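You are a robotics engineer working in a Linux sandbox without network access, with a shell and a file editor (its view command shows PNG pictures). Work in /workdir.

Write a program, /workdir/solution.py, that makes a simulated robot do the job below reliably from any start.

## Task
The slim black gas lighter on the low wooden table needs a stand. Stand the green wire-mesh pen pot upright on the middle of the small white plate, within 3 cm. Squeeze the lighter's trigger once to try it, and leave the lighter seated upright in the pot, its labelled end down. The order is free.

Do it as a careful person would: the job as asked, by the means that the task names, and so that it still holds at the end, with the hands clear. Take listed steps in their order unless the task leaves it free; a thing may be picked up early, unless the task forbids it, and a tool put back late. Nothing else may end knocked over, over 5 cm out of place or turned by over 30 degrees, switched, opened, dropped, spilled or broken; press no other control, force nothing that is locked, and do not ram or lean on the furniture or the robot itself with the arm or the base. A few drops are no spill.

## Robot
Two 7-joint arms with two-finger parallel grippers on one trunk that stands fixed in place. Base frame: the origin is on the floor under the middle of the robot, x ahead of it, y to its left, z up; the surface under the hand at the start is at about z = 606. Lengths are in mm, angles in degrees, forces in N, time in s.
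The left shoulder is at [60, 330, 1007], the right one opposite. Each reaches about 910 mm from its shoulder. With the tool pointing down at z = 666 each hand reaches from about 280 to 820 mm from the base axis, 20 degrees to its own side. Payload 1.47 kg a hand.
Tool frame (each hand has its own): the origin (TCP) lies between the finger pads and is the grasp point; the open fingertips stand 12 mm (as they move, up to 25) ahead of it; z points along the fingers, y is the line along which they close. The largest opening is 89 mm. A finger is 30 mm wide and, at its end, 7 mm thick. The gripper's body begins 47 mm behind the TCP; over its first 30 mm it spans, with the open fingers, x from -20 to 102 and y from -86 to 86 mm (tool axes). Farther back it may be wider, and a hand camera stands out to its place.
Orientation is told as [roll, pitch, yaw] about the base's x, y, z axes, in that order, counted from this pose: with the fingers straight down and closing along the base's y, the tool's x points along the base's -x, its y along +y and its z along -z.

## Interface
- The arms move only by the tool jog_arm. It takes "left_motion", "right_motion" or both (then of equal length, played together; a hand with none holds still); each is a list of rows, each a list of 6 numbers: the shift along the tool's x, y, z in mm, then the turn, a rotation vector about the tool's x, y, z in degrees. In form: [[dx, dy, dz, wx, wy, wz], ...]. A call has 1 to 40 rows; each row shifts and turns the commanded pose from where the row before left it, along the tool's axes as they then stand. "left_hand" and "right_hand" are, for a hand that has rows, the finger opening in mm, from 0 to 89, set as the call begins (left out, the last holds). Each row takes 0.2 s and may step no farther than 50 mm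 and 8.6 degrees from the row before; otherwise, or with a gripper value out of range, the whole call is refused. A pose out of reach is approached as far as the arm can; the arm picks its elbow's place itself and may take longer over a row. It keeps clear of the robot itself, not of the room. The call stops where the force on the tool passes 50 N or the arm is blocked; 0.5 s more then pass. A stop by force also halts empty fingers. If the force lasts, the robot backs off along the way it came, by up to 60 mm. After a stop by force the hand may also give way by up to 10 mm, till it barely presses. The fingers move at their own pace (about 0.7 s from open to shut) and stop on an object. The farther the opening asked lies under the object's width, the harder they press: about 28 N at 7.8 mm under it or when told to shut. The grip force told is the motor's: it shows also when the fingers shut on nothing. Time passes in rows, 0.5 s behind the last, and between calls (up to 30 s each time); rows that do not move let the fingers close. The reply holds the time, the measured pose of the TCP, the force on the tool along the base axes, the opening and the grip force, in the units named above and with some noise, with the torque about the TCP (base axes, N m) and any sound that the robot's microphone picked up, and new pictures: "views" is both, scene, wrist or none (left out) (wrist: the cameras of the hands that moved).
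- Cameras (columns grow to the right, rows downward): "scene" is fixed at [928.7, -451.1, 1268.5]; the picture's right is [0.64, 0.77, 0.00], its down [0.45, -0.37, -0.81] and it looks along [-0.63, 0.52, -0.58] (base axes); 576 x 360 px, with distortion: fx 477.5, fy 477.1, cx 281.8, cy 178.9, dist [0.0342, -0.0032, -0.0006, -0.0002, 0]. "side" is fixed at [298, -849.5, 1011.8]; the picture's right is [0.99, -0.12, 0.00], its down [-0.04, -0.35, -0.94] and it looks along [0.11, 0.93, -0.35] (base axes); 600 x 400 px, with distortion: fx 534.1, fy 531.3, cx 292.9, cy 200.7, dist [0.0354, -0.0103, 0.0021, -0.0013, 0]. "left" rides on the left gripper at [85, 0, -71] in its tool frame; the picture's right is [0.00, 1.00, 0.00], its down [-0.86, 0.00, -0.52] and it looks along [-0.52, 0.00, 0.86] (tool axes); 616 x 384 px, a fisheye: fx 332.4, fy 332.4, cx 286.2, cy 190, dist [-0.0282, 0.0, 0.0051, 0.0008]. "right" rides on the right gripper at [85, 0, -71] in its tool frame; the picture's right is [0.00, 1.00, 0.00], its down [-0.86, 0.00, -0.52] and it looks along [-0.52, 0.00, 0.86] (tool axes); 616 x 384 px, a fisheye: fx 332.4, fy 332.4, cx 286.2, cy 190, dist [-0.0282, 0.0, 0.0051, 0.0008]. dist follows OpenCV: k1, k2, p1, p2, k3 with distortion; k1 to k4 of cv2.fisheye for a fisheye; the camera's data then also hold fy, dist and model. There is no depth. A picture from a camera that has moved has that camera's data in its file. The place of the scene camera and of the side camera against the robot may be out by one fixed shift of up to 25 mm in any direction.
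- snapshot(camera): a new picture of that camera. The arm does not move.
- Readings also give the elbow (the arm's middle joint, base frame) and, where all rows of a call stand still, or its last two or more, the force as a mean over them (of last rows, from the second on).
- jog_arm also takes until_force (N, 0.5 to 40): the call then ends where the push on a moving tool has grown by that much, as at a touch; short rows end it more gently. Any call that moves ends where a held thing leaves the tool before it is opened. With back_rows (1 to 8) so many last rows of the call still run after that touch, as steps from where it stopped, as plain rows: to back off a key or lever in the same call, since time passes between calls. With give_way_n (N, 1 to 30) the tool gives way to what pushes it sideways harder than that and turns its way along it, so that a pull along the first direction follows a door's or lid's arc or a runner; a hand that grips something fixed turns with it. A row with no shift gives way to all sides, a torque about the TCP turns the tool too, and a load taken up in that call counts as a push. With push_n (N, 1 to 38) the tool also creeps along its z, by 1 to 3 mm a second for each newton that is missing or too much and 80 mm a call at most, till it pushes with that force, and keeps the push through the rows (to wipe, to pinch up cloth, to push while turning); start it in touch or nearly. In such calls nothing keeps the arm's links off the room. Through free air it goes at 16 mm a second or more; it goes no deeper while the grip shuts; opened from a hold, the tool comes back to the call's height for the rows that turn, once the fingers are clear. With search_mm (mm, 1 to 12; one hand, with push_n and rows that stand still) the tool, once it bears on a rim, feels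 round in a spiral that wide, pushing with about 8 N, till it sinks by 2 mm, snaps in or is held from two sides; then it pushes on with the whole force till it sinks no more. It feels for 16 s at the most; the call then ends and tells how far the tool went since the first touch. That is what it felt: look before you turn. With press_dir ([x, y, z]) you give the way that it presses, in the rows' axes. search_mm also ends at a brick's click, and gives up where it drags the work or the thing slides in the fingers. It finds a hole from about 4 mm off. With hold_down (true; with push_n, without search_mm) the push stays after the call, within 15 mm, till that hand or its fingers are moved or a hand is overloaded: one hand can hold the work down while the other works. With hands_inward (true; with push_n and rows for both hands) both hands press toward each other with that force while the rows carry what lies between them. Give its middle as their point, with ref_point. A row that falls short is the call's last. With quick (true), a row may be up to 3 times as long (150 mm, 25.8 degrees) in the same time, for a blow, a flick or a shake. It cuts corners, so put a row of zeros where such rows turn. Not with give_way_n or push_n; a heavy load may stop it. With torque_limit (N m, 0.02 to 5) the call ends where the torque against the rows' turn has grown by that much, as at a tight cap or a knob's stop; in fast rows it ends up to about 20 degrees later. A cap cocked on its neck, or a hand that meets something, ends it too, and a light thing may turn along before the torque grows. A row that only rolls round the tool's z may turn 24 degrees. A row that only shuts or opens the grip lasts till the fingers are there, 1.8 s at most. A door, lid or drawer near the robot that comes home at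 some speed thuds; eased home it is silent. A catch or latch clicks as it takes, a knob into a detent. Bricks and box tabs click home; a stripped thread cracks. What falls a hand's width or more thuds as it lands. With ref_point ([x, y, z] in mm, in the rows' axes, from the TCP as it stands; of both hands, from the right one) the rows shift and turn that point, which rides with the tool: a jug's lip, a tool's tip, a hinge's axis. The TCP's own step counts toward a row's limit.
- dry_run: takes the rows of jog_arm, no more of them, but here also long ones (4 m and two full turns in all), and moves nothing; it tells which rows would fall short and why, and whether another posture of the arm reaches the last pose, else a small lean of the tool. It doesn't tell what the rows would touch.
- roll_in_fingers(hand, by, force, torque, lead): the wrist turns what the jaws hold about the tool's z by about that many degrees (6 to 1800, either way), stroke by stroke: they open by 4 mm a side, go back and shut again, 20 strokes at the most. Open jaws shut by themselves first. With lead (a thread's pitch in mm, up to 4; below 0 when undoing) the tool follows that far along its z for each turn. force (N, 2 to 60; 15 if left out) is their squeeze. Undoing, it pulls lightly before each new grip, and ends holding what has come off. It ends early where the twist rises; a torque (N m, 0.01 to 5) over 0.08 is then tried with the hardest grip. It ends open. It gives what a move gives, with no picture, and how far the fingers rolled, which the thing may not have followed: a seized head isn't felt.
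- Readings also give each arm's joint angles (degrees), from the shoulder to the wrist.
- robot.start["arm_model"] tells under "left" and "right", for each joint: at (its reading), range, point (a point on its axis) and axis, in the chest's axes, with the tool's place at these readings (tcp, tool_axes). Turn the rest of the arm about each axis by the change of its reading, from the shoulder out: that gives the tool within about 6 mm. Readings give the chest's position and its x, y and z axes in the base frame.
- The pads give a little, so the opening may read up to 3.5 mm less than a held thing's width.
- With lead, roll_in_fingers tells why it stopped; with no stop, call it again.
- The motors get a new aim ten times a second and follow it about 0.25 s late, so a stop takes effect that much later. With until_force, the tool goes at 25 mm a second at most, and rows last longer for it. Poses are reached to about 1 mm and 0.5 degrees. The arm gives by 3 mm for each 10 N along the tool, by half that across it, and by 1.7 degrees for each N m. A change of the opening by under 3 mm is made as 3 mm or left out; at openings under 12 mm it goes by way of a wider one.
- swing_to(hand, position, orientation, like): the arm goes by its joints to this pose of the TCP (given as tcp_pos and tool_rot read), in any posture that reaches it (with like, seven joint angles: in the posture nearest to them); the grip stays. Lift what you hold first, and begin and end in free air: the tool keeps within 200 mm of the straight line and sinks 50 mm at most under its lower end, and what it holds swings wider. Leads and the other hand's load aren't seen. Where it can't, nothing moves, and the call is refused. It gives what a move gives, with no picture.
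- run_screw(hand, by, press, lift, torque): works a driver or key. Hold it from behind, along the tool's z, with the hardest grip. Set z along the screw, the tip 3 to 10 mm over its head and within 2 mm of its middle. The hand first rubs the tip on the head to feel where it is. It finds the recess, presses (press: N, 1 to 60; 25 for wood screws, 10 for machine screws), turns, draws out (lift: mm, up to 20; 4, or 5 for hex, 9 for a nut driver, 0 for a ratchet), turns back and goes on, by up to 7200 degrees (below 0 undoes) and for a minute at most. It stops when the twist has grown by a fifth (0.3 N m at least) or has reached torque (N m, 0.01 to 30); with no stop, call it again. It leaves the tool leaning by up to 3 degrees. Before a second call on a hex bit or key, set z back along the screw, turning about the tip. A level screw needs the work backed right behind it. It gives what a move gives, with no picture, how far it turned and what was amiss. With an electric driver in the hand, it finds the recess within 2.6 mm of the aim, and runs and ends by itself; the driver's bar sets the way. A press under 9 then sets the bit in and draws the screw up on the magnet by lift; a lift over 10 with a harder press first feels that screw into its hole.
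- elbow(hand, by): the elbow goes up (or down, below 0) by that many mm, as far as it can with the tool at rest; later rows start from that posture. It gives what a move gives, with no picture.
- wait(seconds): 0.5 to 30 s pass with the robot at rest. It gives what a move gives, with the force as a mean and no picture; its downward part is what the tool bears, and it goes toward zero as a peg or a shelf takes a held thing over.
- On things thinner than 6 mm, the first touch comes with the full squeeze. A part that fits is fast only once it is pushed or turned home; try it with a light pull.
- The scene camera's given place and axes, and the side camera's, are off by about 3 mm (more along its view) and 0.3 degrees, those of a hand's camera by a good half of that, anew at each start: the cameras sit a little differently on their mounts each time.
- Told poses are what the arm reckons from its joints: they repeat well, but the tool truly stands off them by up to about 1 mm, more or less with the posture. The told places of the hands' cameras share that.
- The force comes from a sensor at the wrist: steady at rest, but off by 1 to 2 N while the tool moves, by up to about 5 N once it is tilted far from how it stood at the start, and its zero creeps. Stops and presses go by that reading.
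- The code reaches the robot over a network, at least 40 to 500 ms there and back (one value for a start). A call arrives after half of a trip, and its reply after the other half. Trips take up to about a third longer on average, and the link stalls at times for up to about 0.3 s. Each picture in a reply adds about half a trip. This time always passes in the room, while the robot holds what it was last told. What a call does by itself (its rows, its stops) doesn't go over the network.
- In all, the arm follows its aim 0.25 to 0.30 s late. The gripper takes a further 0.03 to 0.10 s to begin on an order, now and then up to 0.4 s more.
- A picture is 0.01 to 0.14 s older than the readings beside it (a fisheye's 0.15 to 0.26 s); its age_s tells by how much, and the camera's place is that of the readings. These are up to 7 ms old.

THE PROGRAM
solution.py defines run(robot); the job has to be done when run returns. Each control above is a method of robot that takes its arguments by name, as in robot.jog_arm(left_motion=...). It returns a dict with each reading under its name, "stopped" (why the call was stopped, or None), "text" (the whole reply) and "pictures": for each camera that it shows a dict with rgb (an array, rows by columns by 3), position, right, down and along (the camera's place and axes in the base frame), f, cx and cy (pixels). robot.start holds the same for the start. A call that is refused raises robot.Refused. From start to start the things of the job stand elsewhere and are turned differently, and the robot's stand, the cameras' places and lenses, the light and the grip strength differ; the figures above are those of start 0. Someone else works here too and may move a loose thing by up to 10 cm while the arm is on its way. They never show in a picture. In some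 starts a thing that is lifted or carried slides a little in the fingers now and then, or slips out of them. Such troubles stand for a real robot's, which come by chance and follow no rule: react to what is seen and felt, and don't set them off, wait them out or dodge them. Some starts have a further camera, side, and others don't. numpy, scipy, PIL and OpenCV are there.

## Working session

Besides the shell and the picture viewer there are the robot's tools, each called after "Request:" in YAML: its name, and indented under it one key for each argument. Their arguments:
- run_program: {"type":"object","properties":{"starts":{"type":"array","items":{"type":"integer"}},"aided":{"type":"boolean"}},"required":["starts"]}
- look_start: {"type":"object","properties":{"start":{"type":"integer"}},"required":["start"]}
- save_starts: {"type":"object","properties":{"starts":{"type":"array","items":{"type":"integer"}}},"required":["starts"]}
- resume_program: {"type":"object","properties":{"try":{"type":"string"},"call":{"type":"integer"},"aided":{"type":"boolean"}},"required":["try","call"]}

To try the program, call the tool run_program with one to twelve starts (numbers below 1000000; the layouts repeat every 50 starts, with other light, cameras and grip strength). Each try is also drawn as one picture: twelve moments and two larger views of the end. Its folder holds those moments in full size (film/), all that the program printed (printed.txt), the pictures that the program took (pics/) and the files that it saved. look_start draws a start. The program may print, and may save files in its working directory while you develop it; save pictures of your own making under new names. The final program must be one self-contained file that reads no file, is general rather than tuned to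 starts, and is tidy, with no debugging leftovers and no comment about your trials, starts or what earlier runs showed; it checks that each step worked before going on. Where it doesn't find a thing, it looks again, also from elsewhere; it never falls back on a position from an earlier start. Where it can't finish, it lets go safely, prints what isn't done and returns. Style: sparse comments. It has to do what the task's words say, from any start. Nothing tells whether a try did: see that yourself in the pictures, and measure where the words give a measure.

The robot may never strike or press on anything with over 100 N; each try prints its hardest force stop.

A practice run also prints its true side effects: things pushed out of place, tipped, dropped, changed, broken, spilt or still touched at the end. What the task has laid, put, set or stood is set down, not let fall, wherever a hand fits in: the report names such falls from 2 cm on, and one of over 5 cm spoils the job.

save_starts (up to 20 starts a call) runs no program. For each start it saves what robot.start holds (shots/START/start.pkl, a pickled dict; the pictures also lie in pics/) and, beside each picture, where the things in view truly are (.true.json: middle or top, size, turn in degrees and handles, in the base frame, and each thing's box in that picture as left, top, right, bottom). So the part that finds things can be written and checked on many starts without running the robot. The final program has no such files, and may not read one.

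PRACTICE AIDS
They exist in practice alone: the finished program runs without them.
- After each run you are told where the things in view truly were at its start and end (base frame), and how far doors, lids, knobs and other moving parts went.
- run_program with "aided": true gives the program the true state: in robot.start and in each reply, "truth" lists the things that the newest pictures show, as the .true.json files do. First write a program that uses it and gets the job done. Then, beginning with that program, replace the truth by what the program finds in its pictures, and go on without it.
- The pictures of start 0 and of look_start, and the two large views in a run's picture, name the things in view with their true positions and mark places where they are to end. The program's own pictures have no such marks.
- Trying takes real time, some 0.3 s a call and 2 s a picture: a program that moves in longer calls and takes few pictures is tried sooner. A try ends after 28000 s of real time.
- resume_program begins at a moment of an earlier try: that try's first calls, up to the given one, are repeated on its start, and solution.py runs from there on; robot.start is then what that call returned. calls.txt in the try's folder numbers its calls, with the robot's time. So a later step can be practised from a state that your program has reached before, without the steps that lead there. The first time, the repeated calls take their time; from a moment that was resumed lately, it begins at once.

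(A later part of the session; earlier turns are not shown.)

Request:
run_program:
  starts: [40,41,42,43,44,45,46,47,48,49]

```text
start 40: the program ran to its end; ended at 165 s after 78 calls; force stops 0; side effects: none; picture: runs/024_start40/film.png
truly, at the start (base frame, mm): pen pot middle [380.0, -271.0, 655.0], turned -29.0 degrees; small plate middle [375.0, 26.0, 616.0], turned 5.0 degrees; gas lighter middle [662.0, 116.0, 714.0], turned -71.0 degrees; gas lighter trigger middle [638.0, 108.0, 731.0], slid to -0.0 (shut 0.0, open 2.0); pen pot top [380.0, -271.0, 610.0], turned -29.0 degrees; rice cooker menu key middle [713.0, -290.0, 756.0], slid to -0.0 (shut 0.0, open 2.0); rice cooker cook key middle [754.0, -351.0, 768.0], slid to -0.0 (shut 0.0, open 2.0); water pitcher lid middle [500.0, -550.0, 832.0], turned to -0.0 degrees (shut 0.0, open 100.0); rice cooker stop key middle [754.0, -229.0, 768.0], slid to -0.0 (shut 0.0, open 2.0); brown rice bag middle [765.0, 388.0, 719.0], turned 0.0 degrees; water pitcher middle [527.0, -550.0, 719.0], turned 0.0 degrees; paper rice sack middle [868.0, 175.0, 815.0], turned -12.0 degrees; rice cooker lid release button middle [834.0, -290.0, 790.0], slid to -0.0 (shut 0.0, open 2.0); rice storage bin middle [858.0, 388.0, 798.0], turned 0.0 degrees; large measuring beaker middle [722.0, 390.0, 1108.0], turned 0.0 degrees; rice bin lid middle [858.0, 388.0, 999.0], turned 0.0 degrees
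truly, at the end (base frame, mm): pen pot middle [375.0, 26.0, 664.0], turned -30.0 degrees; small plate middle [375.0, 26.0, 616.0], turned 5.0 degrees; gas lighter middle [380.0, 25.0, 726.0], turned -90.0 degrees; gas lighter trigger middle [354.0, 25.0, 744.0], slid to -0.0 (shut 0.0, open 2.0); pen pot top [375.0, 25.0, 619.0], turned -30.0 degrees; water pitcher lid middle [500.0, -550.0, 832.0], turned to -0.0 degrees (shut 0.0, open 100.0); large measuring beaker middle [722.0, 390.0, 1108.0], turned 0.0 degrees; water pitcher middle [527.0, -550.0, 719.0], turned 0.0 degrees; rice cooker menu key middle [713.0, -290.0, 756.0], slid to -0.0 (shut 0.0, open 2.0); brown rice bag middle [765.0, 388.0, 719.0], turned 0.0 degrees
truly, parts that move: gas lighter trigger slides from 0 (shut) to 2 (open) mm: -0 at the start, -0 to 1.8 on the way, -0 at the end; rice cooker menu key slides from 0 (shut) to 2 (open) mm: -0 at the start, -0 to -0 on the way, -0 at the end; rice cooker cook key slides from 0 (shut) to 2 (open) mm: -0 at the start, -0 to -0 on the way, -0 at the end; water pitcher lid turns from 0 (shut) to 100 (open) degrees: -0 at the start, -0 to -0 on the way, -0 at the end; rice cooker stop key slides from 0 (shut) to 2 (open) mm: -0 at the start, -0 to -0 on the way, -0 at the end; rice cooker lid release button slides from 0 (shut) to 2 (open) mm: -0 at the start, -0 to -0 on the way, -0 at the end; rice cooker lid turns from 0 (shut) to 85 (open) degrees: 1.1 at the start, 1.1 to 1.1 on the way, 1.1 at the end
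The job is done.

start 41: the program ran to its end; ended at 230 s after 94 calls; force stops 0; side effects: none; picture: runs/024_start41/film.png
truly, at the start (base frame, mm): pen pot middle [373.0, -290.0, 655.0], turned 99.0 degrees; small plate middle [429.0, 216.0, 616.0], turned 61.0 degrees; gas lighter middle [561.0, 138.0, 714.0], turned 34.0 degrees; gas lighter trigger middle [575.0, 117.0, 731.0], slid to -0.0 (shut 0.0, open 2.0); pen pot top [373.0, -290.0, 610.0], turned 99.0 degrees; paper rice sack middle [868.0, 225.0, 815.0], turned -12.0 degrees; brown rice bag middle [765.0, 438.0, 719.0], turned 0.0 degrees; large measuring beaker middle [722.0, 440.0, 1108.0], turned 0.0 degrees; water pitcher lid middle [500.0, -500.0, 832.0], turned to -0.0 degrees (shut 0.0, open 100.0); rice storage bin middle [858.0, 438.0, 798.0], turned 0.0 degrees; rice bin lid middle [858.0, 438.0, 999.0], turned 0.0 degrees; kettle lid middle [900.0, 15.0, 797.0], turned 0.0 degrees; water pitcher middle [527.0, -500.0, 719.0], turned 0.0 degrees; rice cooker menu key middle [713.0, -240.0, 756.0], slid to -0.0 (shut 0.0, open 2.0); steel kettle middle [919.0, 10.0, 723.0], turned 165.0 degrees; rice cooker stop key middle [754.0, -179.0, 768.0], slid to -0.0 (shut 0.0, open 2.0)
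truly, at the end (base frame, mm): pen pot middle [429.0, 216.0, 664.0], turned 8.0 degrees; small plate middle [429.0, 216.0, 616.0], turned 61.0 degrees; gas lighter middle [429.0, 215.0, 726.0], turned 60.0 degrees; gas lighter trigger middle [451.0, 202.0, 744.0], slid to -0.0 (shut 0.0, open 2.0); pen pot top [429.0, 216.0, 619.0], turned 8.0 degrees; water pitcher lid middle [500.0, -500.0, 832.0], turned to -0.0 degrees (shut 0.0, open 100.0); water pitcher middle [527.0, -500.0, 719.0], turned 0.0 degrees; large measuring beaker middle [722.0, 440.0, 1108.0], turned 0.0 degrees; rice cooker menu key middle [713.0, -240.0, 756.0], slid to -0.0 (shut 0.0, open 2.0)
truly, parts that move: gas lighter trigger slides from 0 (shut) to 2 (open) mm: -0 at the start, -0 to 1.8 on the way, -0 at the end; water pitcher lid turns from 0 (shut) to 100 (open) degrees: -0 at the start, -0 to -0 on the way, -0 at the end; rice cooker menu key slides from 0 (shut) to 2 (open) mm: -0 at the start, -0 to -0 on the way, -0 at the end; rice cooker stop key slides from 0 (shut) to 2 (open) mm: -0 at the start, -0 to -0 on the way, -0 at the end; rice cooker cook key slides from 0 (shut) to 2 (open) mm: -0 at the start, -0 to -0 on the way, -0 at the end; rice cooker lid release button slides from 0 (shut) to 2 (open) mm: -0 at the start, -0 to -0 on the way, -0 at the end; rice cooker lid turns from 0 (shut) to 85 (open) degrees: 1.1 at the start, 1.1 to 1.1 on the way, 1.1 at the end
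Looking again: the pot is not where it was.
The job is done.

start 42: the program ran to its end; ended at 158 s after 81 calls; force stops 0; side effects: none; picture: runs/024_start42/film.png
truly, at the start (base frame, mm): pen pot middle [595.0, -193.0, 655.0], turned -12.0 degrees; small plate middle [419.0, -250.0, 616.0], turned 35.0 degrees; gas lighter middle [716.0, 258.0, 714.0], turned -11.0 degrees; gas lighter trigger middle [711.0, 233.0, 731.0], slid to -0.0 (shut 0.0, open 2.0); pen pot top [595.0, -193.0, 610.0], turned -12.0 degrees; rice cooker menu key middle [713.0, -240.0, 756.0], slid to -0.0 (shut 0.0, open 2.0); rice cooker cook key middle [754.0, -301.0, 768.0], slid to -0.0 (shut 0.0, open 2.0); rice cooker stop key middle [754.0, -179.0, 768.0], slid to -0.0 (shut 0.0, open 2.0); water pitcher lid middle [500.0, -500.0, 832.0], turned to -0.0 degrees (shut 0.0, open 100.0); rice cooker lid release button middle [834.0, -240.0, 790.0], slid to -0.0 (shut 0.0, open 2.0); water pitcher middle [527.0, -500.0, 719.0], turned 0.0 degrees; brown rice bag middle [765.0, 438.0, 719.0], turned 0.0 degrees; large measuring beaker middle [722.0, 440.0, 1108.0], turned 0.0 degrees; rice cooker middle [865.0, -240.0, 693.0], turned -90.0 degrees; paper rice sack middle [868.0, 225.0, 815.0], turned -12.0 degrees; rice cooker lid middle [913.0, -240.0, 766.0], turned to 1.1 degrees (shut 0.0, open 85.0)
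truly, at the end (base frame, mm): pen pot middle [419.0, -250.0, 664.0], turned -13.0 degrees; small plate middle [419.0, -250.0, 616.0], turned 35.0 degrees; gas lighter middle [422.0, -255.0, 726.0], turned -150.0 degrees; gas lighter trigger middle [409.0, -232.0, 743.0], slid to -0.0 (shut 0.0, open 2.0); pen pot top [419.0, -250.0, 619.0], turned -13.0 degrees; water pitcher lid middle [500.0, -500.0, 832.0], turned to -0.0 degrees (shut 0.0, open 100.0); water pitcher middle [527.0, -500.0, 719.0], turned 0.0 degrees; large measuring beaker middle [722.0, 440.0, 1108.0], turned 0.0 degrees; rice cooker menu key middle [713.0, -240.0, 756.0], slid to -0.0 (shut 0.0, open 2.0)
truly, parts that move: gas lighter trigger slides from 0 (shut) to 2 (open) mm: -0 at the start, -0 to 1.8 on the way, -0 at the end; rice cooker menu key slides from 0 (shut) to 2 (open) mm: -0 at the start, -0 to -0 on the way, -0 at the end; rice cooker cook key slides from 0 (shut) to 2 (open) mm: -0 at the start, -0 to -0 on the way, -0 at the end; rice cooker stop key slides from 0 (shut) to 2 (open) mm: -0 at the start, -0 to -0 on the way, -0 at the end; water pitcher lid turns from 0 (shut) to 100 (open) degrees: -0 at the start, -0 to -0 on the way, -0 at the end; rice cooker lid release button slides from 0 (shut) to 2 (open) mm: -0 at the start, -0 to -0 on the way, -0 at the end; rice cooker lid turns from 0 (shut) to 85 (open) degrees: 1.1 at the start, 1.1 to 1.1 on the way, 1.1 at the end
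The job is done.

start 43: the program ran to its end; ended at 196 s after 93 calls; force stops 0; side effects: none; picture: runs/024_start43/film.png
truly, at the start (base frame, mm): pen pot middle [485.0, -218.0, 655.0], turned 38.0 degrees; small plate middle [508.0, 220.0, 616.0], turned -146.0 degrees; gas lighter middle [629.0, 258.0, 714.0], turned -89.0 degrees; gas lighter trigger middle [604.0, 257.0, 731.0], slid to -0.0 (shut 0.0, open 2.0); pen pot top [485.0, -218.0, 610.0], turned 38.0 degrees; rice cooker stop key middle [654.0, -129.0, 768.0], slid to -0.0 (shut 0.0, open 2.0); rice cooker menu key middle [613.0, -190.0, 756.0], slid to -0.0 (shut 0.0, open 2.0); rice cooker lid release button middle [734.0, -190.0, 790.0], slid to -0.0 (shut 0.0, open 2.0); rice cooker cook key middle [654.0, -251.0, 768.0], slid to -0.0 (shut 0.0, open 2.0); rice cooker lid middle [813.0, -190.0, 766.0], turned to 1.1 degrees (shut 0.0, open 85.0); rice cooker middle [765.0, -190.0, 693.0], turned -90.0 degrees; large measuring beaker middle [622.0, 490.0, 1108.0], turned 0.0 degrees; kettle lid middle [800.0, 65.0, 797.0], turned 0.0 degrees; paper rice sack middle [768.0, 275.0, 815.0], turned -12.0 degrees; rice bin lid middle [758.0, 488.0, 999.0], turned 0.0 degrees; brown rice bag middle [665.0, 488.0, 719.0], turned 0.0 degrees
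truly, at the end (base frame, mm): pen pot middle [508.0, 220.0, 664.0], turned -82.0 degrees; small plate middle [508.0, 220.0, 616.0], turned -145.0 degrees; gas lighter middle [508.0, 218.0, 726.0], turned -60.0 degrees; gas lighter trigger middle [486.0, 205.0, 744.0], slid to -0.0 (shut 0.0, open 2.0); pen pot top [508.0, 220.0, 619.0], turned -82.0 degrees; water pitcher lid middle [400.0, -450.0, 832.0], turned to -0.0 degrees (shut 0.0, open 100.0); rice cooker menu key middle [613.0, -190.0, 756.0], slid to -0.0 (shut 0.0, open 2.0); large measuring beaker middle [622.0, 490.0, 1108.0], turned 0.0 degrees; water pitcher middle [427.0, -450.0, 719.0], turned 0.0 degrees; rice cooker cook key middle [654.0, -251.0, 768.0], slid to -0.0 (shut 0.0, open 2.0); rice cooker stop key middle [654.0, -129.0, 768.0], slid to -0.0 (shut 0.0, open 2.0); rice cooker lid release button middle [734.0, -190.0, 790.0], slid to -0.0 (shut 0.0, open 2.0); brown rice bag middle [665.0, 488.0, 719.0], turned 0.0 degrees
truly, parts that move: gas lighter trigger slides from 0 (shut) to 2 (open) mm: -0 at the start, -0 to 1.8 on the way, -0 at the end; rice cooker stop key slides from 0 (shut) to 2 (open) mm: -0 at the start, -0 to -0 on the way, -0 at the end; rice cooker menu key slides from 0 (shut) to 2 (open) mm: -0 at the start, -0 to -0 on the way, -0 at the end; rice cooker lid release button slides from 0 (shut) to 2 (open) mm: -0 at the start, -0 to -0 on the way, -0 at the end; rice cooker cook key slides from 0 (shut) to 2 (open) mm: -0 at the start, -0 to -0 on the way, -0 at the end; rice cooker lid turns from 0 (shut) to 85 (open) degrees: 1.1 at the start, 1.1 to 1.1 on the way, 1.1 at the end; water pitcher lid turns from 0 (shut) to 100 (open) degrees: -0 at the start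, -0 to -0 on the way, -0 at the end
Looking again: the pot is not where it was.
The job is done.

start 44: the program ran to its end; ended at 167 s after 77 calls; force stops 0; side effects: none; picture: runs/024_start44/film.png
truly, at the start (base frame, mm): pen pot middle [348.0, -349.0, 655.0], turned -4.0 degrees; small plate middle [313.0, -57.0, 616.0], turned -98.0 degrees; gas lighter middle [571.0, 254.0, 714.0], turned 94.0 degrees; gas lighter trigger middle [596.0, 256.0, 731.0], slid to -0.0 (shut 0.0, open 2.0); pen pot top [348.0, -349.0, 610.0], turned -4.0 degrees; paper rice sack middle [818.0, 175.0, 815.0], turned -12.0 degrees; brown rice bag middle [715.0, 388.0, 719.0], turned 0.0 degrees; rice storage bin middle [808.0, 388.0, 798.0], turned 0.0 degrees; rice bin lid middle [808.0, 388.0, 999.0], turned 0.0 degrees; kettle lid middle [850.0, -35.0, 797.0], turned 0.0 degrees; large measuring beaker middle [672.0, 390.0, 1108.0], turned 0.0 degrees; rice cooker menu key middle [663.0, -290.0, 756.0], slid to -0.0 (shut 0.0, open 2.0); steel kettle middle [869.0, -40.0, 723.0], turned 165.0 degrees; rice cooker stop key middle [704.0, -229.0, 768.0], slid to -0.0 (shut 0.0, open 2.0); brown rice bag middle [902.0, 388.0, 739.0], turned 0.0 degrees; paper rice sack middle [986.0, 200.0, 815.0], turned 4.0 degrees
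truly, at the end (base frame, mm): pen pot middle [313.0, -57.0, 664.0], turned -7.0 degrees; small plate middle [313.0, -57.0, 616.0], turned -98.0 degrees; gas lighter middle [313.0, -57.0, 726.0], turned 60.0 degrees; gas lighter trigger middle [335.0, -70.0, 743.0], slid to -0.0 (shut 0.0, open 2.0); pen pot top [313.0, -56.0, 619.0], turned -7.0 degrees; water pitcher lid middle [450.0, -550.0, 832.0], turned to -0.0 degrees (shut 0.0, open 100.0); water pitcher middle [477.0, -550.0, 719.0], turned 0.0 degrees; large measuring beaker middle [672.0, 390.0, 1108.0], turned 0.0 degrees; rice cooker menu key middle [663.0, -290.0, 756.0], slid to -0.0 (shut 0.0, open 2.0); rice cooker cook key middle [704.0, -351.0, 768.0], slid to -0.0 (shut 0.0, open 2.0); rice cooker stop key middle [704.0, -229.0, 768.0], slid to -0.0 (shut 0.0, open 2.0)
truly, parts that move: gas lighter trigger slides from 0 (shut) to 2 (open) mm: -0 at the start, -0 to 1.8 on the way, -0 at the end; rice cooker menu key slides from 0 (shut) to 2 (open) mm: -0 at the start, -0 to -0 on the way, -0 at the end; rice cooker stop key slides from 0 (shut) to 2 (open) mm: -0 at the start, -0 to -0 on the way, -0 at the end; water pitcher lid turns from 0 (shut) to 100 (open) degrees: -0 at the start, -0 to -0 on the way, -0 at the end; rice cooker cook key slides from 0 (shut) to 2 (open) mm: -0 at the start, -0 to -0 on the way, -0 at the end; rice cooker lid release button slides from 0 (shut) to 2 (open) mm: -0 at the start, -0 to -0 on the way, -0 at the end; rice cooker lid turns from 0 (shut) to 85 (open) degrees: 1.1 at the start, 1.1 to 1.1 on the way, 1.1 at the end
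The job is done.

start 45: the program ran to its end; ended at 175 s after 79 calls; force stops 0; side effects: none; picture: runs/024_start45/film.png
truly, at the start (base frame, mm): pen pot middle [356.0, -232.0, 655.0], turned 130.0 degrees; small plate middle [338.0, 98.0, 616.0], turned -68.0 degrees; gas lighter middle [635.0, -38.0, 714.0], turned 154.0 degrees; gas lighter trigger middle [646.0, -15.0, 731.0], slid to -0.0 (shut 0.0, open 2.0); pen pot top [356.0, -232.0, 610.0], turned 130.0 degrees; paper rice sack middle [818.0, 175.0, 815.0], turned -12.0 degrees; large measuring beaker middle [672.0, 390.0, 1108.0], turned 0.0 degrees; brown rice bag middle [715.0, 388.0, 719.0], turned 0.0 degrees; water pitcher lid middle [450.0, -550.0, 832.0], turned to -0.0 degrees (shut 0.0, open 100.0); rice bin lid middle [808.0, 388.0, 999.0], turned 0.0 degrees; rice cooker menu key middle [663.0, -290.0, 756.0], slid to -0.0 (shut 0.0, open 2.0); rice storage bin middle [808.0, 388.0, 798.0], turned 0.0 degrees; kettle lid middle [850.0, -35.0, 797.0], turned 0.0 degrees; water pitcher middle [477.0, -550.0, 719.0], turned 0.0 degrees; rice cooker stop key middle [704.0, -229.0, 768.0], slid to -0.0 (shut 0.0, open 2.0); rice cooker cook key middle [704.0, -351.0, 768.0], slid to -0.0 (shut 0.0, open 2.0)
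truly, at the end (base frame, mm): pen pot middle [338.0, 98.0, 664.0], turned 132.0 degrees; small plate middle [338.0, 98.0, 616.0], turned -68.0 degrees; gas lighter middle [339.0, 99.0, 726.0], turned 148.0 degrees; gas lighter trigger middle [353.0, 121.0, 744.0], slid to -0.0 (shut 0.0, open 2.0); pen pot top [339.0, 98.0, 619.0], turned 132.0 degrees; water pitcher lid middle [450.0, -550.0, 832.0], turned to -0.0 degrees (shut 0.0, open 100.0); large measuring beaker middle [672.0, 390.0, 1108.0], turned 0.0 degrees; water pitcher middle [477.0, -550.0, 719.0], turned 0.0 degrees; rice cooker menu key middle [663.0, -290.0, 756.0], slid to -0.0 (shut 0.0, open 2.0); rice cooker cook key middle [704.0, -351.0, 768.0], slid to -0.0 (shut 0.0, open 2.0); rice cooker stop key middle [704.0, -229.0, 768.0], slid to -0.0 (shut 0.0, open 2.0); brown rice bag middle [715.0, 388.0, 719.0], turned 0.0 degrees; rice bin lid middle [808.0, 388.0, 999.0], turned 0.0 degrees; rice cooker lid release button middle [784.0, -290.0, 790.0], slid to -0.0 (shut 0.0, open 2.0)
truly, parts that move: gas lighter trigger slides from 0 (shut) to 2 (open) mm: -0 at the start, -0 to 1.8 on the way, -0 at the end; water pitcher lid turns from 0 (shut) to 100 (open) degrees: -0 at the start, -0 to -0 on the way, -0 at the end; rice cooker menu key slides from 0 (shut) to 2 (open) mm: -0 at the start, -0 to -0 on the way, -0 at the end; rice cooker stop key slides from 0 (shut) to 2 (open) mm: -0 at the start, -0 to -0 on the way, -0 at the end; rice cooker cook key slides from 0 (shut) to 2 (open) mm: -0 at the start, -0 to -0 on the way, -0 at the end; rice cooker lid release button slides from 0 (shut) to 2 (open) mm: -0 at the start, -0 to -0 on the way, -0 at the end; rice cooker lid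 turns from 0 (shut) to 85 (open) degrees: 1.1 at the start, 1.1 to 1.1 on the way, 1.1 at the end
The job is done.

start 46: the program ran to its end; ended at 152 s after 79 calls; force stops 0; side effects: none; picture: runs/024_start46/film.png
truly, at the start (base frame, mm): pen pot middle [494.0, -335.0, 655.0], turned 0.0 degrees; small plate middle [464.0, 40.0, 616.0], turned -36.0 degrees; gas lighter middle [563.0, 320.0, 714.0], turned -141.0 degrees; gas lighter trigger middle [546.0, 340.0, 731.0], slid to -0.0 (shut 0.0, open 2.0); pen pot top [494.0, -335.0, 610.0], turned 0.0 degrees; rice cooker menu key middle [663.0, -240.0, 756.0], slid to -0.0 (shut 0.0, open 2.0); rice cooker cook key middle [704.0, -301.0, 768.0], slid to -0.0 (shut 0.0, open 2.0); rice cooker stop key middle [704.0, -179.0, 768.0], slid to -0.0 (shut 0.0, open 2.0); rice cooker lid release button middle [784.0, -240.0, 790.0], slid to -0.0 (shut 0.0, open 2.0); water pitcher lid middle [450.0, -500.0, 832.0], turned to -0.0 degrees (shut 0.0, open 100.0); water pitcher middle [477.0, -500.0, 719.0], turned 0.0 degrees; large measuring beaker middle [672.0, 440.0, 1108.0], turned 0.0 degrees; rice cooker middle [815.0, -240.0, 693.0], turned -90.0 degrees; rice cooker lid middle [863.0, -240.0, 766.0], turned to 1.1 degrees (shut 0.0, open 85.0); rice bin lid middle [808.0, 438.0, 999.0], turned 0.0 degrees; brown rice bag middle [715.0, 438.0, 719.0], turned 0.0 degrees
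truly, at the end (base frame, mm): pen pot middle [462.0, 40.0, 664.0], turned -5.0 degrees; small plate middle [462.0, 40.0, 616.0], turned -35.0 degrees; gas lighter middle [465.0, 31.0, 726.0], turned -150.0 degrees; gas lighter trigger middle [452.0, 53.0, 744.0], slid to -0.0 (shut 0.0, open 2.0); pen pot top [462.0, 41.0, 619.0], turned -5.0 degrees; water pitcher lid middle [450.0, -500.0, 832.0], turned to -0.0 degrees (shut 0.0, open 100.0); sticky note middle [277.0, 532.0, 1213.0], turned 0.0 degrees; water pitcher middle [477.0, -500.0, 719.0], turned 0.0 degrees; large measuring beaker middle [672.0, 440.0, 1108.0], turned 0.0 degrees; rice cooker menu key middle [663.0, -240.0, 756.0], slid to -0.0 (shut 0.0, open 2.0); clipboard middle [220.0, 533.0, 1338.0], turned 0.0 degrees; rice cooker cook key middle [704.0, -301.0, 768.0], slid to -0.0 (shut 0.0, open 2.0)
truly, parts that move: gas lighter trigger slides from 0 (shut) to 2 (open) mm: -0 at the start, -0 to 1.8 on the way, -0 at the end; rice cooker menu key slides from 0 (shut) to 2 (open) mm: -0 at the start, -0 to -0 on the way, -0 at the end; rice cooker cook key slides from 0 (shut) to 2 (open) mm: -0 at the start, -0 to -0 on the way, -0 at the end; rice cooker stop key slides from 0 (shut) to 2 (open) mm: -0 at the start, -0 to -0 on the way, -0 at the end; rice cooker lid release button slides from 0 (shut) to 2 (open) mm: -0 at the start, -0 to -0 on the way, -0 at the end; water pitcher lid turns from 0 (shut) to 100 (open) degrees: -0 at the start, -0 to -0 on the way, -0 at the end; rice cooker lid turns from 0 (shut) to 85 (open) degrees: 1.1 at the start, 1.1 to 1.1 on the way, 1.1 at the end
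The job is done.

start 47: the program ran to its end; ended at 159 s after 83 calls; force stops 0; side effects: none; picture: runs/024_start47/film.png
truly, at the start (base frame, mm): pen pot middle [487.0, -257.0, 655.0], turned 4.0 degrees; small plate middle [491.0, 166.0, 616.0], turned 130.0 degrees; gas lighter middle [650.0, 242.0, 714.0], turned -97.0 degrees; gas lighter trigger middle [625.0, 245.0, 731.0], slid to -0.0 (shut 0.0, open 2.0); pen pot top [487.0, -257.0, 610.0], turned 4.0 degrees; water pitcher lid middle [450.0, -500.0, 832.0], turned to -0.0 degrees (shut 0.0, open 100.0); water pitcher middle [477.0, -500.0, 719.0], turned 0.0 degrees; paper rice sack middle [818.0, 225.0, 815.0], turned -12.0 degrees; microwave cord middle [591.0, -750.0, 782.0]; brown rice bag middle [715.0, 438.0, 719.0], turned 0.0 degrees; rice storage bin middle [808.0, 438.0, 798.0], turned 0.0 degrees; rice bin lid middle [808.0, 438.0, 999.0], turned 0.0 degrees; large measuring beaker middle [672.0, 440.0, 1108.0], turned 0.0 degrees; kettle lid middle [850.0, 15.0, 797.0], turned 0.0 degrees; steel kettle middle [869.0, 10.0, 723.0], turned 165.0 degrees; microwave plug middle [710.0, -737.0, 740.0], turned -180.0 degrees
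truly, at the end (base frame, mm): pen pot middle [490.0, 166.0, 664.0], turned 63.0 degrees; small plate middle [490.0, 166.0, 616.0], turned 130.0 degrees; gas lighter middle [495.0, 172.0, 726.0], turned -61.0 degrees; gas lighter trigger middle [472.0, 159.0, 743.0], slid to -0.0 (shut 0.0, open 2.0); pen pot top [490.0, 166.0, 619.0], turned 63.0 degrees; water pitcher lid middle [450.0, -500.0, 832.0], turned to -0.0 degrees (shut 0.0, open 100.0); large measuring beaker middle [672.0, 440.0, 1108.0], turned 0.0 degrees; water pitcher middle [477.0, -500.0, 719.0], turned 0.0 degrees; rice cooker menu key middle [663.0, -240.0, 756.0], slid to -0.0 (shut 0.0, open 2.0); brown rice bag middle [715.0, 438.0, 719.0], turned 0.0 degrees; rice bin lid middle [808.0, 438.0, 999.0], turned 0.0 degrees; rice cooker cook key middle [704.0, -301.0, 768.0], slid to -0.0 (shut 0.0, open 2.0)
truly, parts that move: gas lighter trigger slides from 0 (shut) to 2 (open) mm: -0 at the start, -0 to 1.8 on the way, -0 at the end; water pitcher lid turns from 0 (shut) to 100 (open) degrees: -0 at the start, -0 to -0 on the way, -0 at the end; rice cooker menu key slides from 0 (shut) to 2 (open) mm: -0 at the start, -0 to -0 on the way, -0 at the end; rice cooker stop key slides from 0 (shut) to 2 (open) mm: -0 at the start, -0 to -0 on the way, -0 at the end; rice cooker cook key slides from 0 (shut) to 2 (open) mm: -0 at the start, -0 to -0 on the way, -0 at the end; rice cooker lid release button slides from 0 (shut) to 2 (open) mm: -0 at the start, -0 to -0 on the way, -0 at the end; rice cooker lid turns from 0 (shut) to 85 (open) degrees: 1.1 at the start, 1.1 to 1.1 on the way, 1.1 at the end
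The job is done.

start 48: the program ran to its end; ended at 184 s after 94 calls; force stops 0; side effects: none; picture: runs/024_start48/film.png
truly, at the start (base frame, mm): pen pot middle [382.0, -217.0, 655.0], turned 102.0 degrees; small plate middle [512.0, -258.0, 616.0], turned 170.0 degrees; gas lighter middle [576.0, 89.0, 714.0], turned -32.0 degrees; gas lighter trigger middle [563.0, 67.0, 731.0], slid to -0.0 (shut 0.0, open 2.0); pen pot top [382.0, -217.0, 610.0], turned 102.0 degrees; paper rice sack middle [868.0, 175.0, 815.0], turned -12.0 degrees; kettle lid middle [900.0, -35.0, 797.0], turned 0.0 degrees; brown rice bag middle [765.0, 388.0, 719.0], turned 0.0 degrees; steel kettle middle [919.0, -40.0, 723.0], turned 165.0 degrees; water pitcher lid middle [500.0, -550.0, 832.0], turned to -0.0 degrees (shut 0.0, open 100.0); rice storage bin middle [858.0, 388.0, 798.0], turned 0.0 degrees; rice cooker stop key middle [754.0, -229.0, 768.0], slid to -0.0 (shut 0.0, open 2.0); rice bin lid middle [858.0, 388.0, 999.0], turned 0.0 degrees; large measuring beaker middle [722.0, 390.0, 1108.0], turned 0.0 degrees; water pitcher middle [527.0, -550.0, 719.0], turned 0.0 degrees; paper rice sack middle [1036.0, 200.0, 815.0], turned 4.0 degrees
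truly, at the end (base frame, mm): pen pot middle [512.0, -257.0, 664.0], turned 104.0 degrees; small plate middle [512.0, -257.0, 616.0], turned 171.0 degrees; gas lighter middle [510.0, -258.0, 726.0], turned -61.0 degrees; gas lighter trigger middle [487.0, -270.0, 744.0], slid to -0.0 (shut 0.0, open 2.0); pen pot top [512.0, -258.0, 619.0], turned 104.0 degrees; water pitcher lid middle [500.0, -550.0, 832.0], turned to -0.0 degrees (shut 0.0, open 100.0); water pitcher middle [527.0, -550.0, 719.0], turned 0.0 degrees; large measuring beaker middle [722.0, 390.0, 1108.0], turned 0.0 degrees; rice cooker menu key middle [713.0, -290.0, 756.0], slid to -0.0 (shut 0.0, open 2.0); rice cooker cook key middle [754.0, -351.0, 768.0], slid to -0.0 (shut 0.0, open 2.0); rice cooker stop key middle [754.0, -229.0, 768.0], slid to -0.0 (shut 0.0, open 2.0); brown rice bag middle [765.0, 388.0, 719.0], turned 0.0 degrees
truly, parts that move: gas lighter trigger slides from 0 (shut) to 2 (open) mm: -0 at the start, -0 to 1.8 on the way, -0 at the end; water pitcher lid turns from 0 (shut) to 100 (open) degrees: -0 at the start, -0 to -0 on the way, -0 at the end; rice cooker stop key slides from 0 (shut) to 2 (open) mm: -0 at the start, -0 to -0 on the way, -0 at the end; rice cooker menu key slides from 0 (shut) to 2 (open) mm: -0 at the start, -0 to -0 on the way, -0 at the end; rice cooker cook key slides from 0 (shut) to 2 (open) mm: -0 at the start, -0 to -0 on the way, -0 at the end; rice cooker lid release button slides from 0 (shut) to 2 (open) mm: -0 at the start, -0 to -0 on the way, -0 at the end; rice cooker lid turns from 0 (shut) to 85 (open) degrees: 1.1 at the start, 1.1 to 1.1 on the way, 1.1 at the end
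Looking again: the pot is not where it was.
The job is done.

start 49: the program ran to its end; ended at 157 s after 76 calls; force stops 0; side effects: none; picture: runs/024_start49/film.png
truly, at the start (base frame, mm): pen pot middle [474.0, -330.0, 655.0], turned -90.0 degrees; small plate middle [339.0, -26.0, 616.0], turned 121.0 degrees; gas lighter middle [514.0, 148.0, 714.0], turned -55.0 degrees; gas lighter trigger middle [493.0, 133.0, 731.0], slid to -0.0 (shut 0.0, open 2.0); pen pot top [474.0, -330.0, 610.0], turned -90.0 degrees; rice cooker cook key middle [654.0, -251.0, 768.0], slid to -0.0 (shut 0.0, open 2.0); water pitcher lid middle [400.0, -450.0, 832.0], turned to -0.0 degrees (shut 0.0, open 100.0); rice cooker menu key middle [613.0, -190.0, 756.0], slid to -0.0 (shut 0.0, open 2.0); rice cooker lid release button middle [734.0, -190.0, 790.0], slid to -0.0 (shut 0.0, open 2.0); kettle lid middle [800.0, 65.0, 797.0], turned 0.0 degrees; water pitcher middle [427.0, -450.0, 719.0], turned 0.0 degrees; rice cooker stop key middle [654.0, -129.0, 768.0], slid to -0.0 (shut 0.0, open 2.0); paper rice sack middle [768.0, 275.0, 815.0], turned -12.0 degrees; rice cooker lid middle [813.0, -190.0, 766.0], turned to 1.1 degrees (shut 0.0, open 85.0); rice cooker middle [765.0, -190.0, 693.0], turned -90.0 degrees; steel kettle middle [819.0, 60.0, 723.0], turned 165.0 degrees
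truly, at the end (base frame, mm): pen pot middle [339.0, -26.0, 664.0], turned -85.0 degrees; small plate middle [339.0, -26.0, 616.0], turned 121.0 degrees; gas lighter middle [342.0, -26.0, 726.0], turned -60.0 degrees; gas lighter trigger middle [319.0, -38.0, 744.0], slid to -0.0 (shut 0.0, open 2.0); pen pot top [339.0, -26.0, 619.0], turned -85.0 degrees; water pitcher lid middle [400.0, -450.0, 832.0], turned to -0.0 degrees (shut 0.0, open 100.0); large measuring beaker middle [622.0, 490.0, 1108.0], turned 0.0 degrees; rice cooker menu key middle [613.0, -190.0, 756.0], slid to -0.0 (shut 0.0, open 2.0); water pitcher middle [427.0, -450.0, 719.0], turned 0.0 degrees; rice cooker cook key middle [654.0, -251.0, 768.0], slid to -0.0 (shut 0.0, open 2.0); rice cooker stop key middle [654.0, -129.0, 768.0], slid to -0.0 (shut 0.0, open 2.0); rice cooker lid release button middle [734.0, -190.0, 790.0], slid to -0.0 (shut 0.0, open 2.0); sticky note middle [227.0, 582.0, 1213.0], turned 0.0 degrees; rice bin lid middle [758.0, 488.0, 999.0], turned 0.0 degrees; brown rice bag middle [665.0, 488.0, 719.0], turned 0.0 degrees; rice storage bin middle [758.0, 488.0, 798.0], turned 0.0 degrees
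truly, parts that move: gas lighter trigger slides from 0 (shut) to 2 (open) mm: -0 at the start, -0 to 1.8 on the way, -0 at the end; rice cooker cook key slides from 0 (shut) to 2 (open) mm: -0 at the start, -0 to -0 on the way, -0 at the end; water pitcher lid turns from 0 (shut) to 100 (open) degrees: -0 at the start, -0 to -0 on the way, -0 at the end; rice cooker menu key slides from 0 (shut) to 2 (open) mm: -0 at the start, -0 to -0 on the way, -0 at the end; rice cooker lid release button slides from 0 (shut) to 2 (open) mm: -0 at the start, -0 to -0 on the way, -0 at the end; rice cooker stop key slides from 0 (shut) to 2 (open) mm: -0 at the start, -0 to -0 on the way, -0 at the end; rice cooker lid turns from 0 (shut) to 85 (open) degrees: 1.1 at the start, 1.1 to 1.1 on the way, 1.1 at the end
The job is done.
```

```bash
cd /workdir; md5sum solution.py; ls runs/024_start41 runs/024_start41/film | tr '\n' ' '; echo; head -c 700 runs/024_start41/calls.txt; echo; for d in runs/024_*; do echo "$d: $(tr '\n' '|' < $d/printed.txt | cut -c1-100) squeezes=$(grep -c -E '_hand.{1,4}34' $d/calls.txt)"; done; python - <<'E'
import cv2,glob,numpy as np
ims=[]
for d in sorted(glob.glob('/workdir/runs/024_*')):
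    im=cv2.imread(d+'/film.png')[400:600,960:1280].copy(); im=cv2.resize(im,None,fx=1.25,fy=1.25,interpolation=cv2.INTER_CUBIC); cv2.putText(im,d[-2:],(350,22),0,.8,(0,255,255),2); ims.append(im)
ims+= [np.zeros_like(ims[0])]*2
cv2.imwrite('/workdir/v/ends.png',np.vstack([np.hstack(ims[i:i+4]) for i in (0,4,8)]))
E
```

```text
1dd4f0f12e73ba5b3d0b1d3ceb827c45  solution.py
runs/024_start41: calls.txt film film.png pics printed.txt solution.py  runs/024_start41/film: 00_0s.png 01_12s.png 02_36s.png 03_53s.png 04_73s.png 05_88s.png 06_108s.png 07_122s.png 08_149s.png 09_171s.png 10_206s.png 11_230s.png 
1 1.5 s jog_arm
2 3.2 s swing_to
3 5.2 s swing_to
4 5.8 s snapshot
5 6.7 s snapshot
6 9.6 s swing_to
7 11.7 s swing_to
8 12.2 s snapshot
9 13.0 s snapshot
10 22.3 s swing_to
11 29.1 s swing_to
12 29.7 s snapshot
13 30.5 s snapshot
14 35.5 s swing_to
15 37.2 s swing_to
16 43.3 s swing_to
17 45.3 s jog_arm
18 53.2 s jog_arm
19 53.8 s snapshot
20 54.6 s snapshot
21 57.5 s jog_arm
22 59.8 s jog_arm
23 61.8 s jog_arm
24 65.3 s swing_to
25 65.8 s snapshot
26 66.6 s snapshot
27 72.7 s swing_to
28 74.7 s jog_arm
29 82.7 s jog_arm
30 83.2 s snapshot
31 84.0 s snapshot
32 88.4 s jog_arm
33 90.5 s jog_arm
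34 97.1 s jog_arm
35 97.5 s snapshot
36 98.3 s snapshot
37 102.0 s jog_arm
38 102.5 s snapshot
39 
runs/024_start40: The job is done.| squeezes=0
runs/024_start41: Looking again: the pot is not where it was.|The job is done.| squeezes=0
runs/024_start42: The job is done.| squeezes=0
runs/024_start43: Looking again: the pot is not where it was.|The job is done.| squeezes=0
runs/024_start44: The job is done.| squeezes=0
runs/024_start45: The job is done.| squeezes=0
runs/024_start46: The job is done.| squeezes=0
runs/024_start47: The job is done.| squeezes=0
runs/024_start48: Looking again: the pot is not where it was.|The job is done.| squeezes=0
runs/024_start49: The job is done.| squeezes=0
```

View /workdir/v/ends.png

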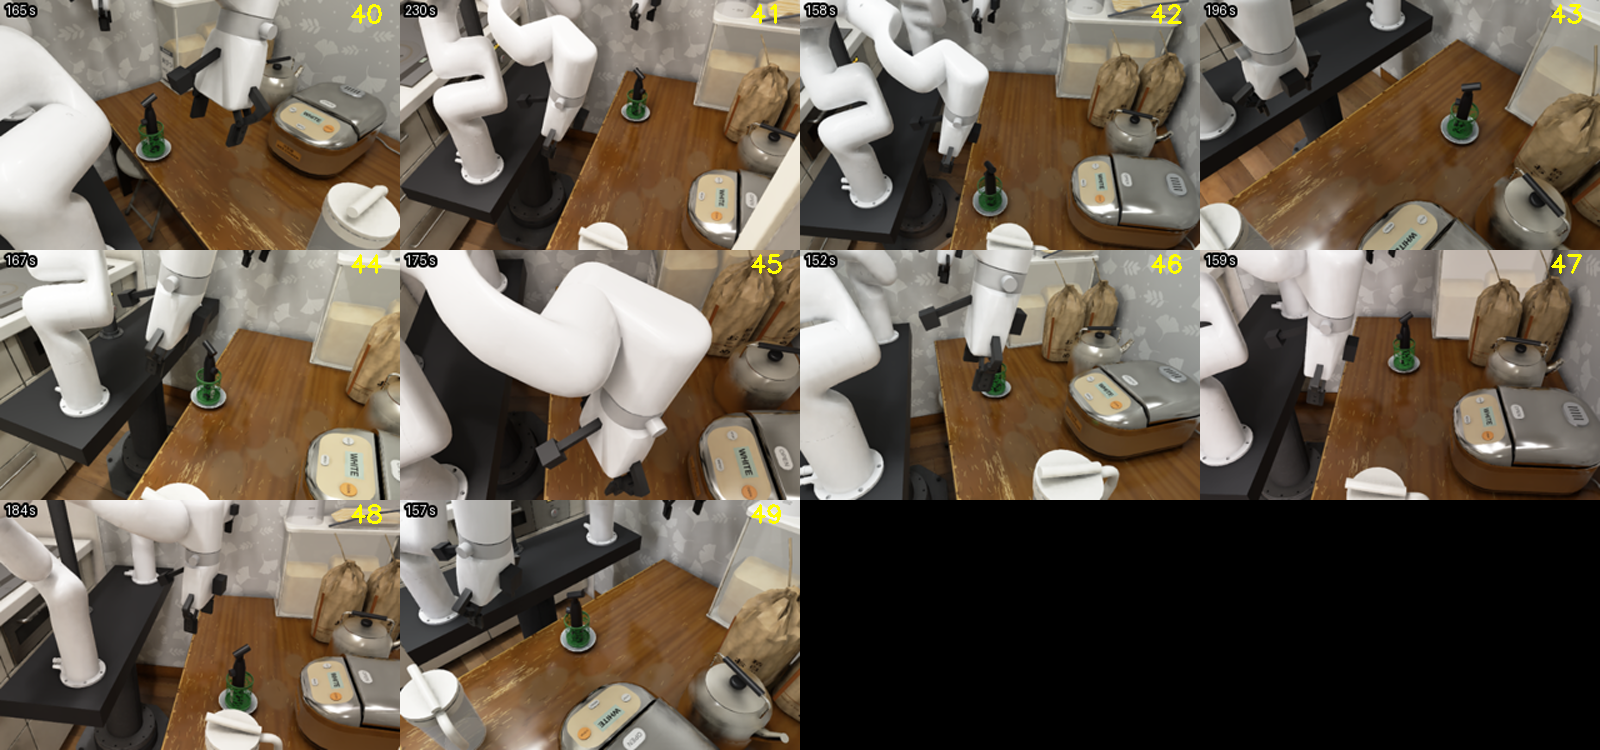

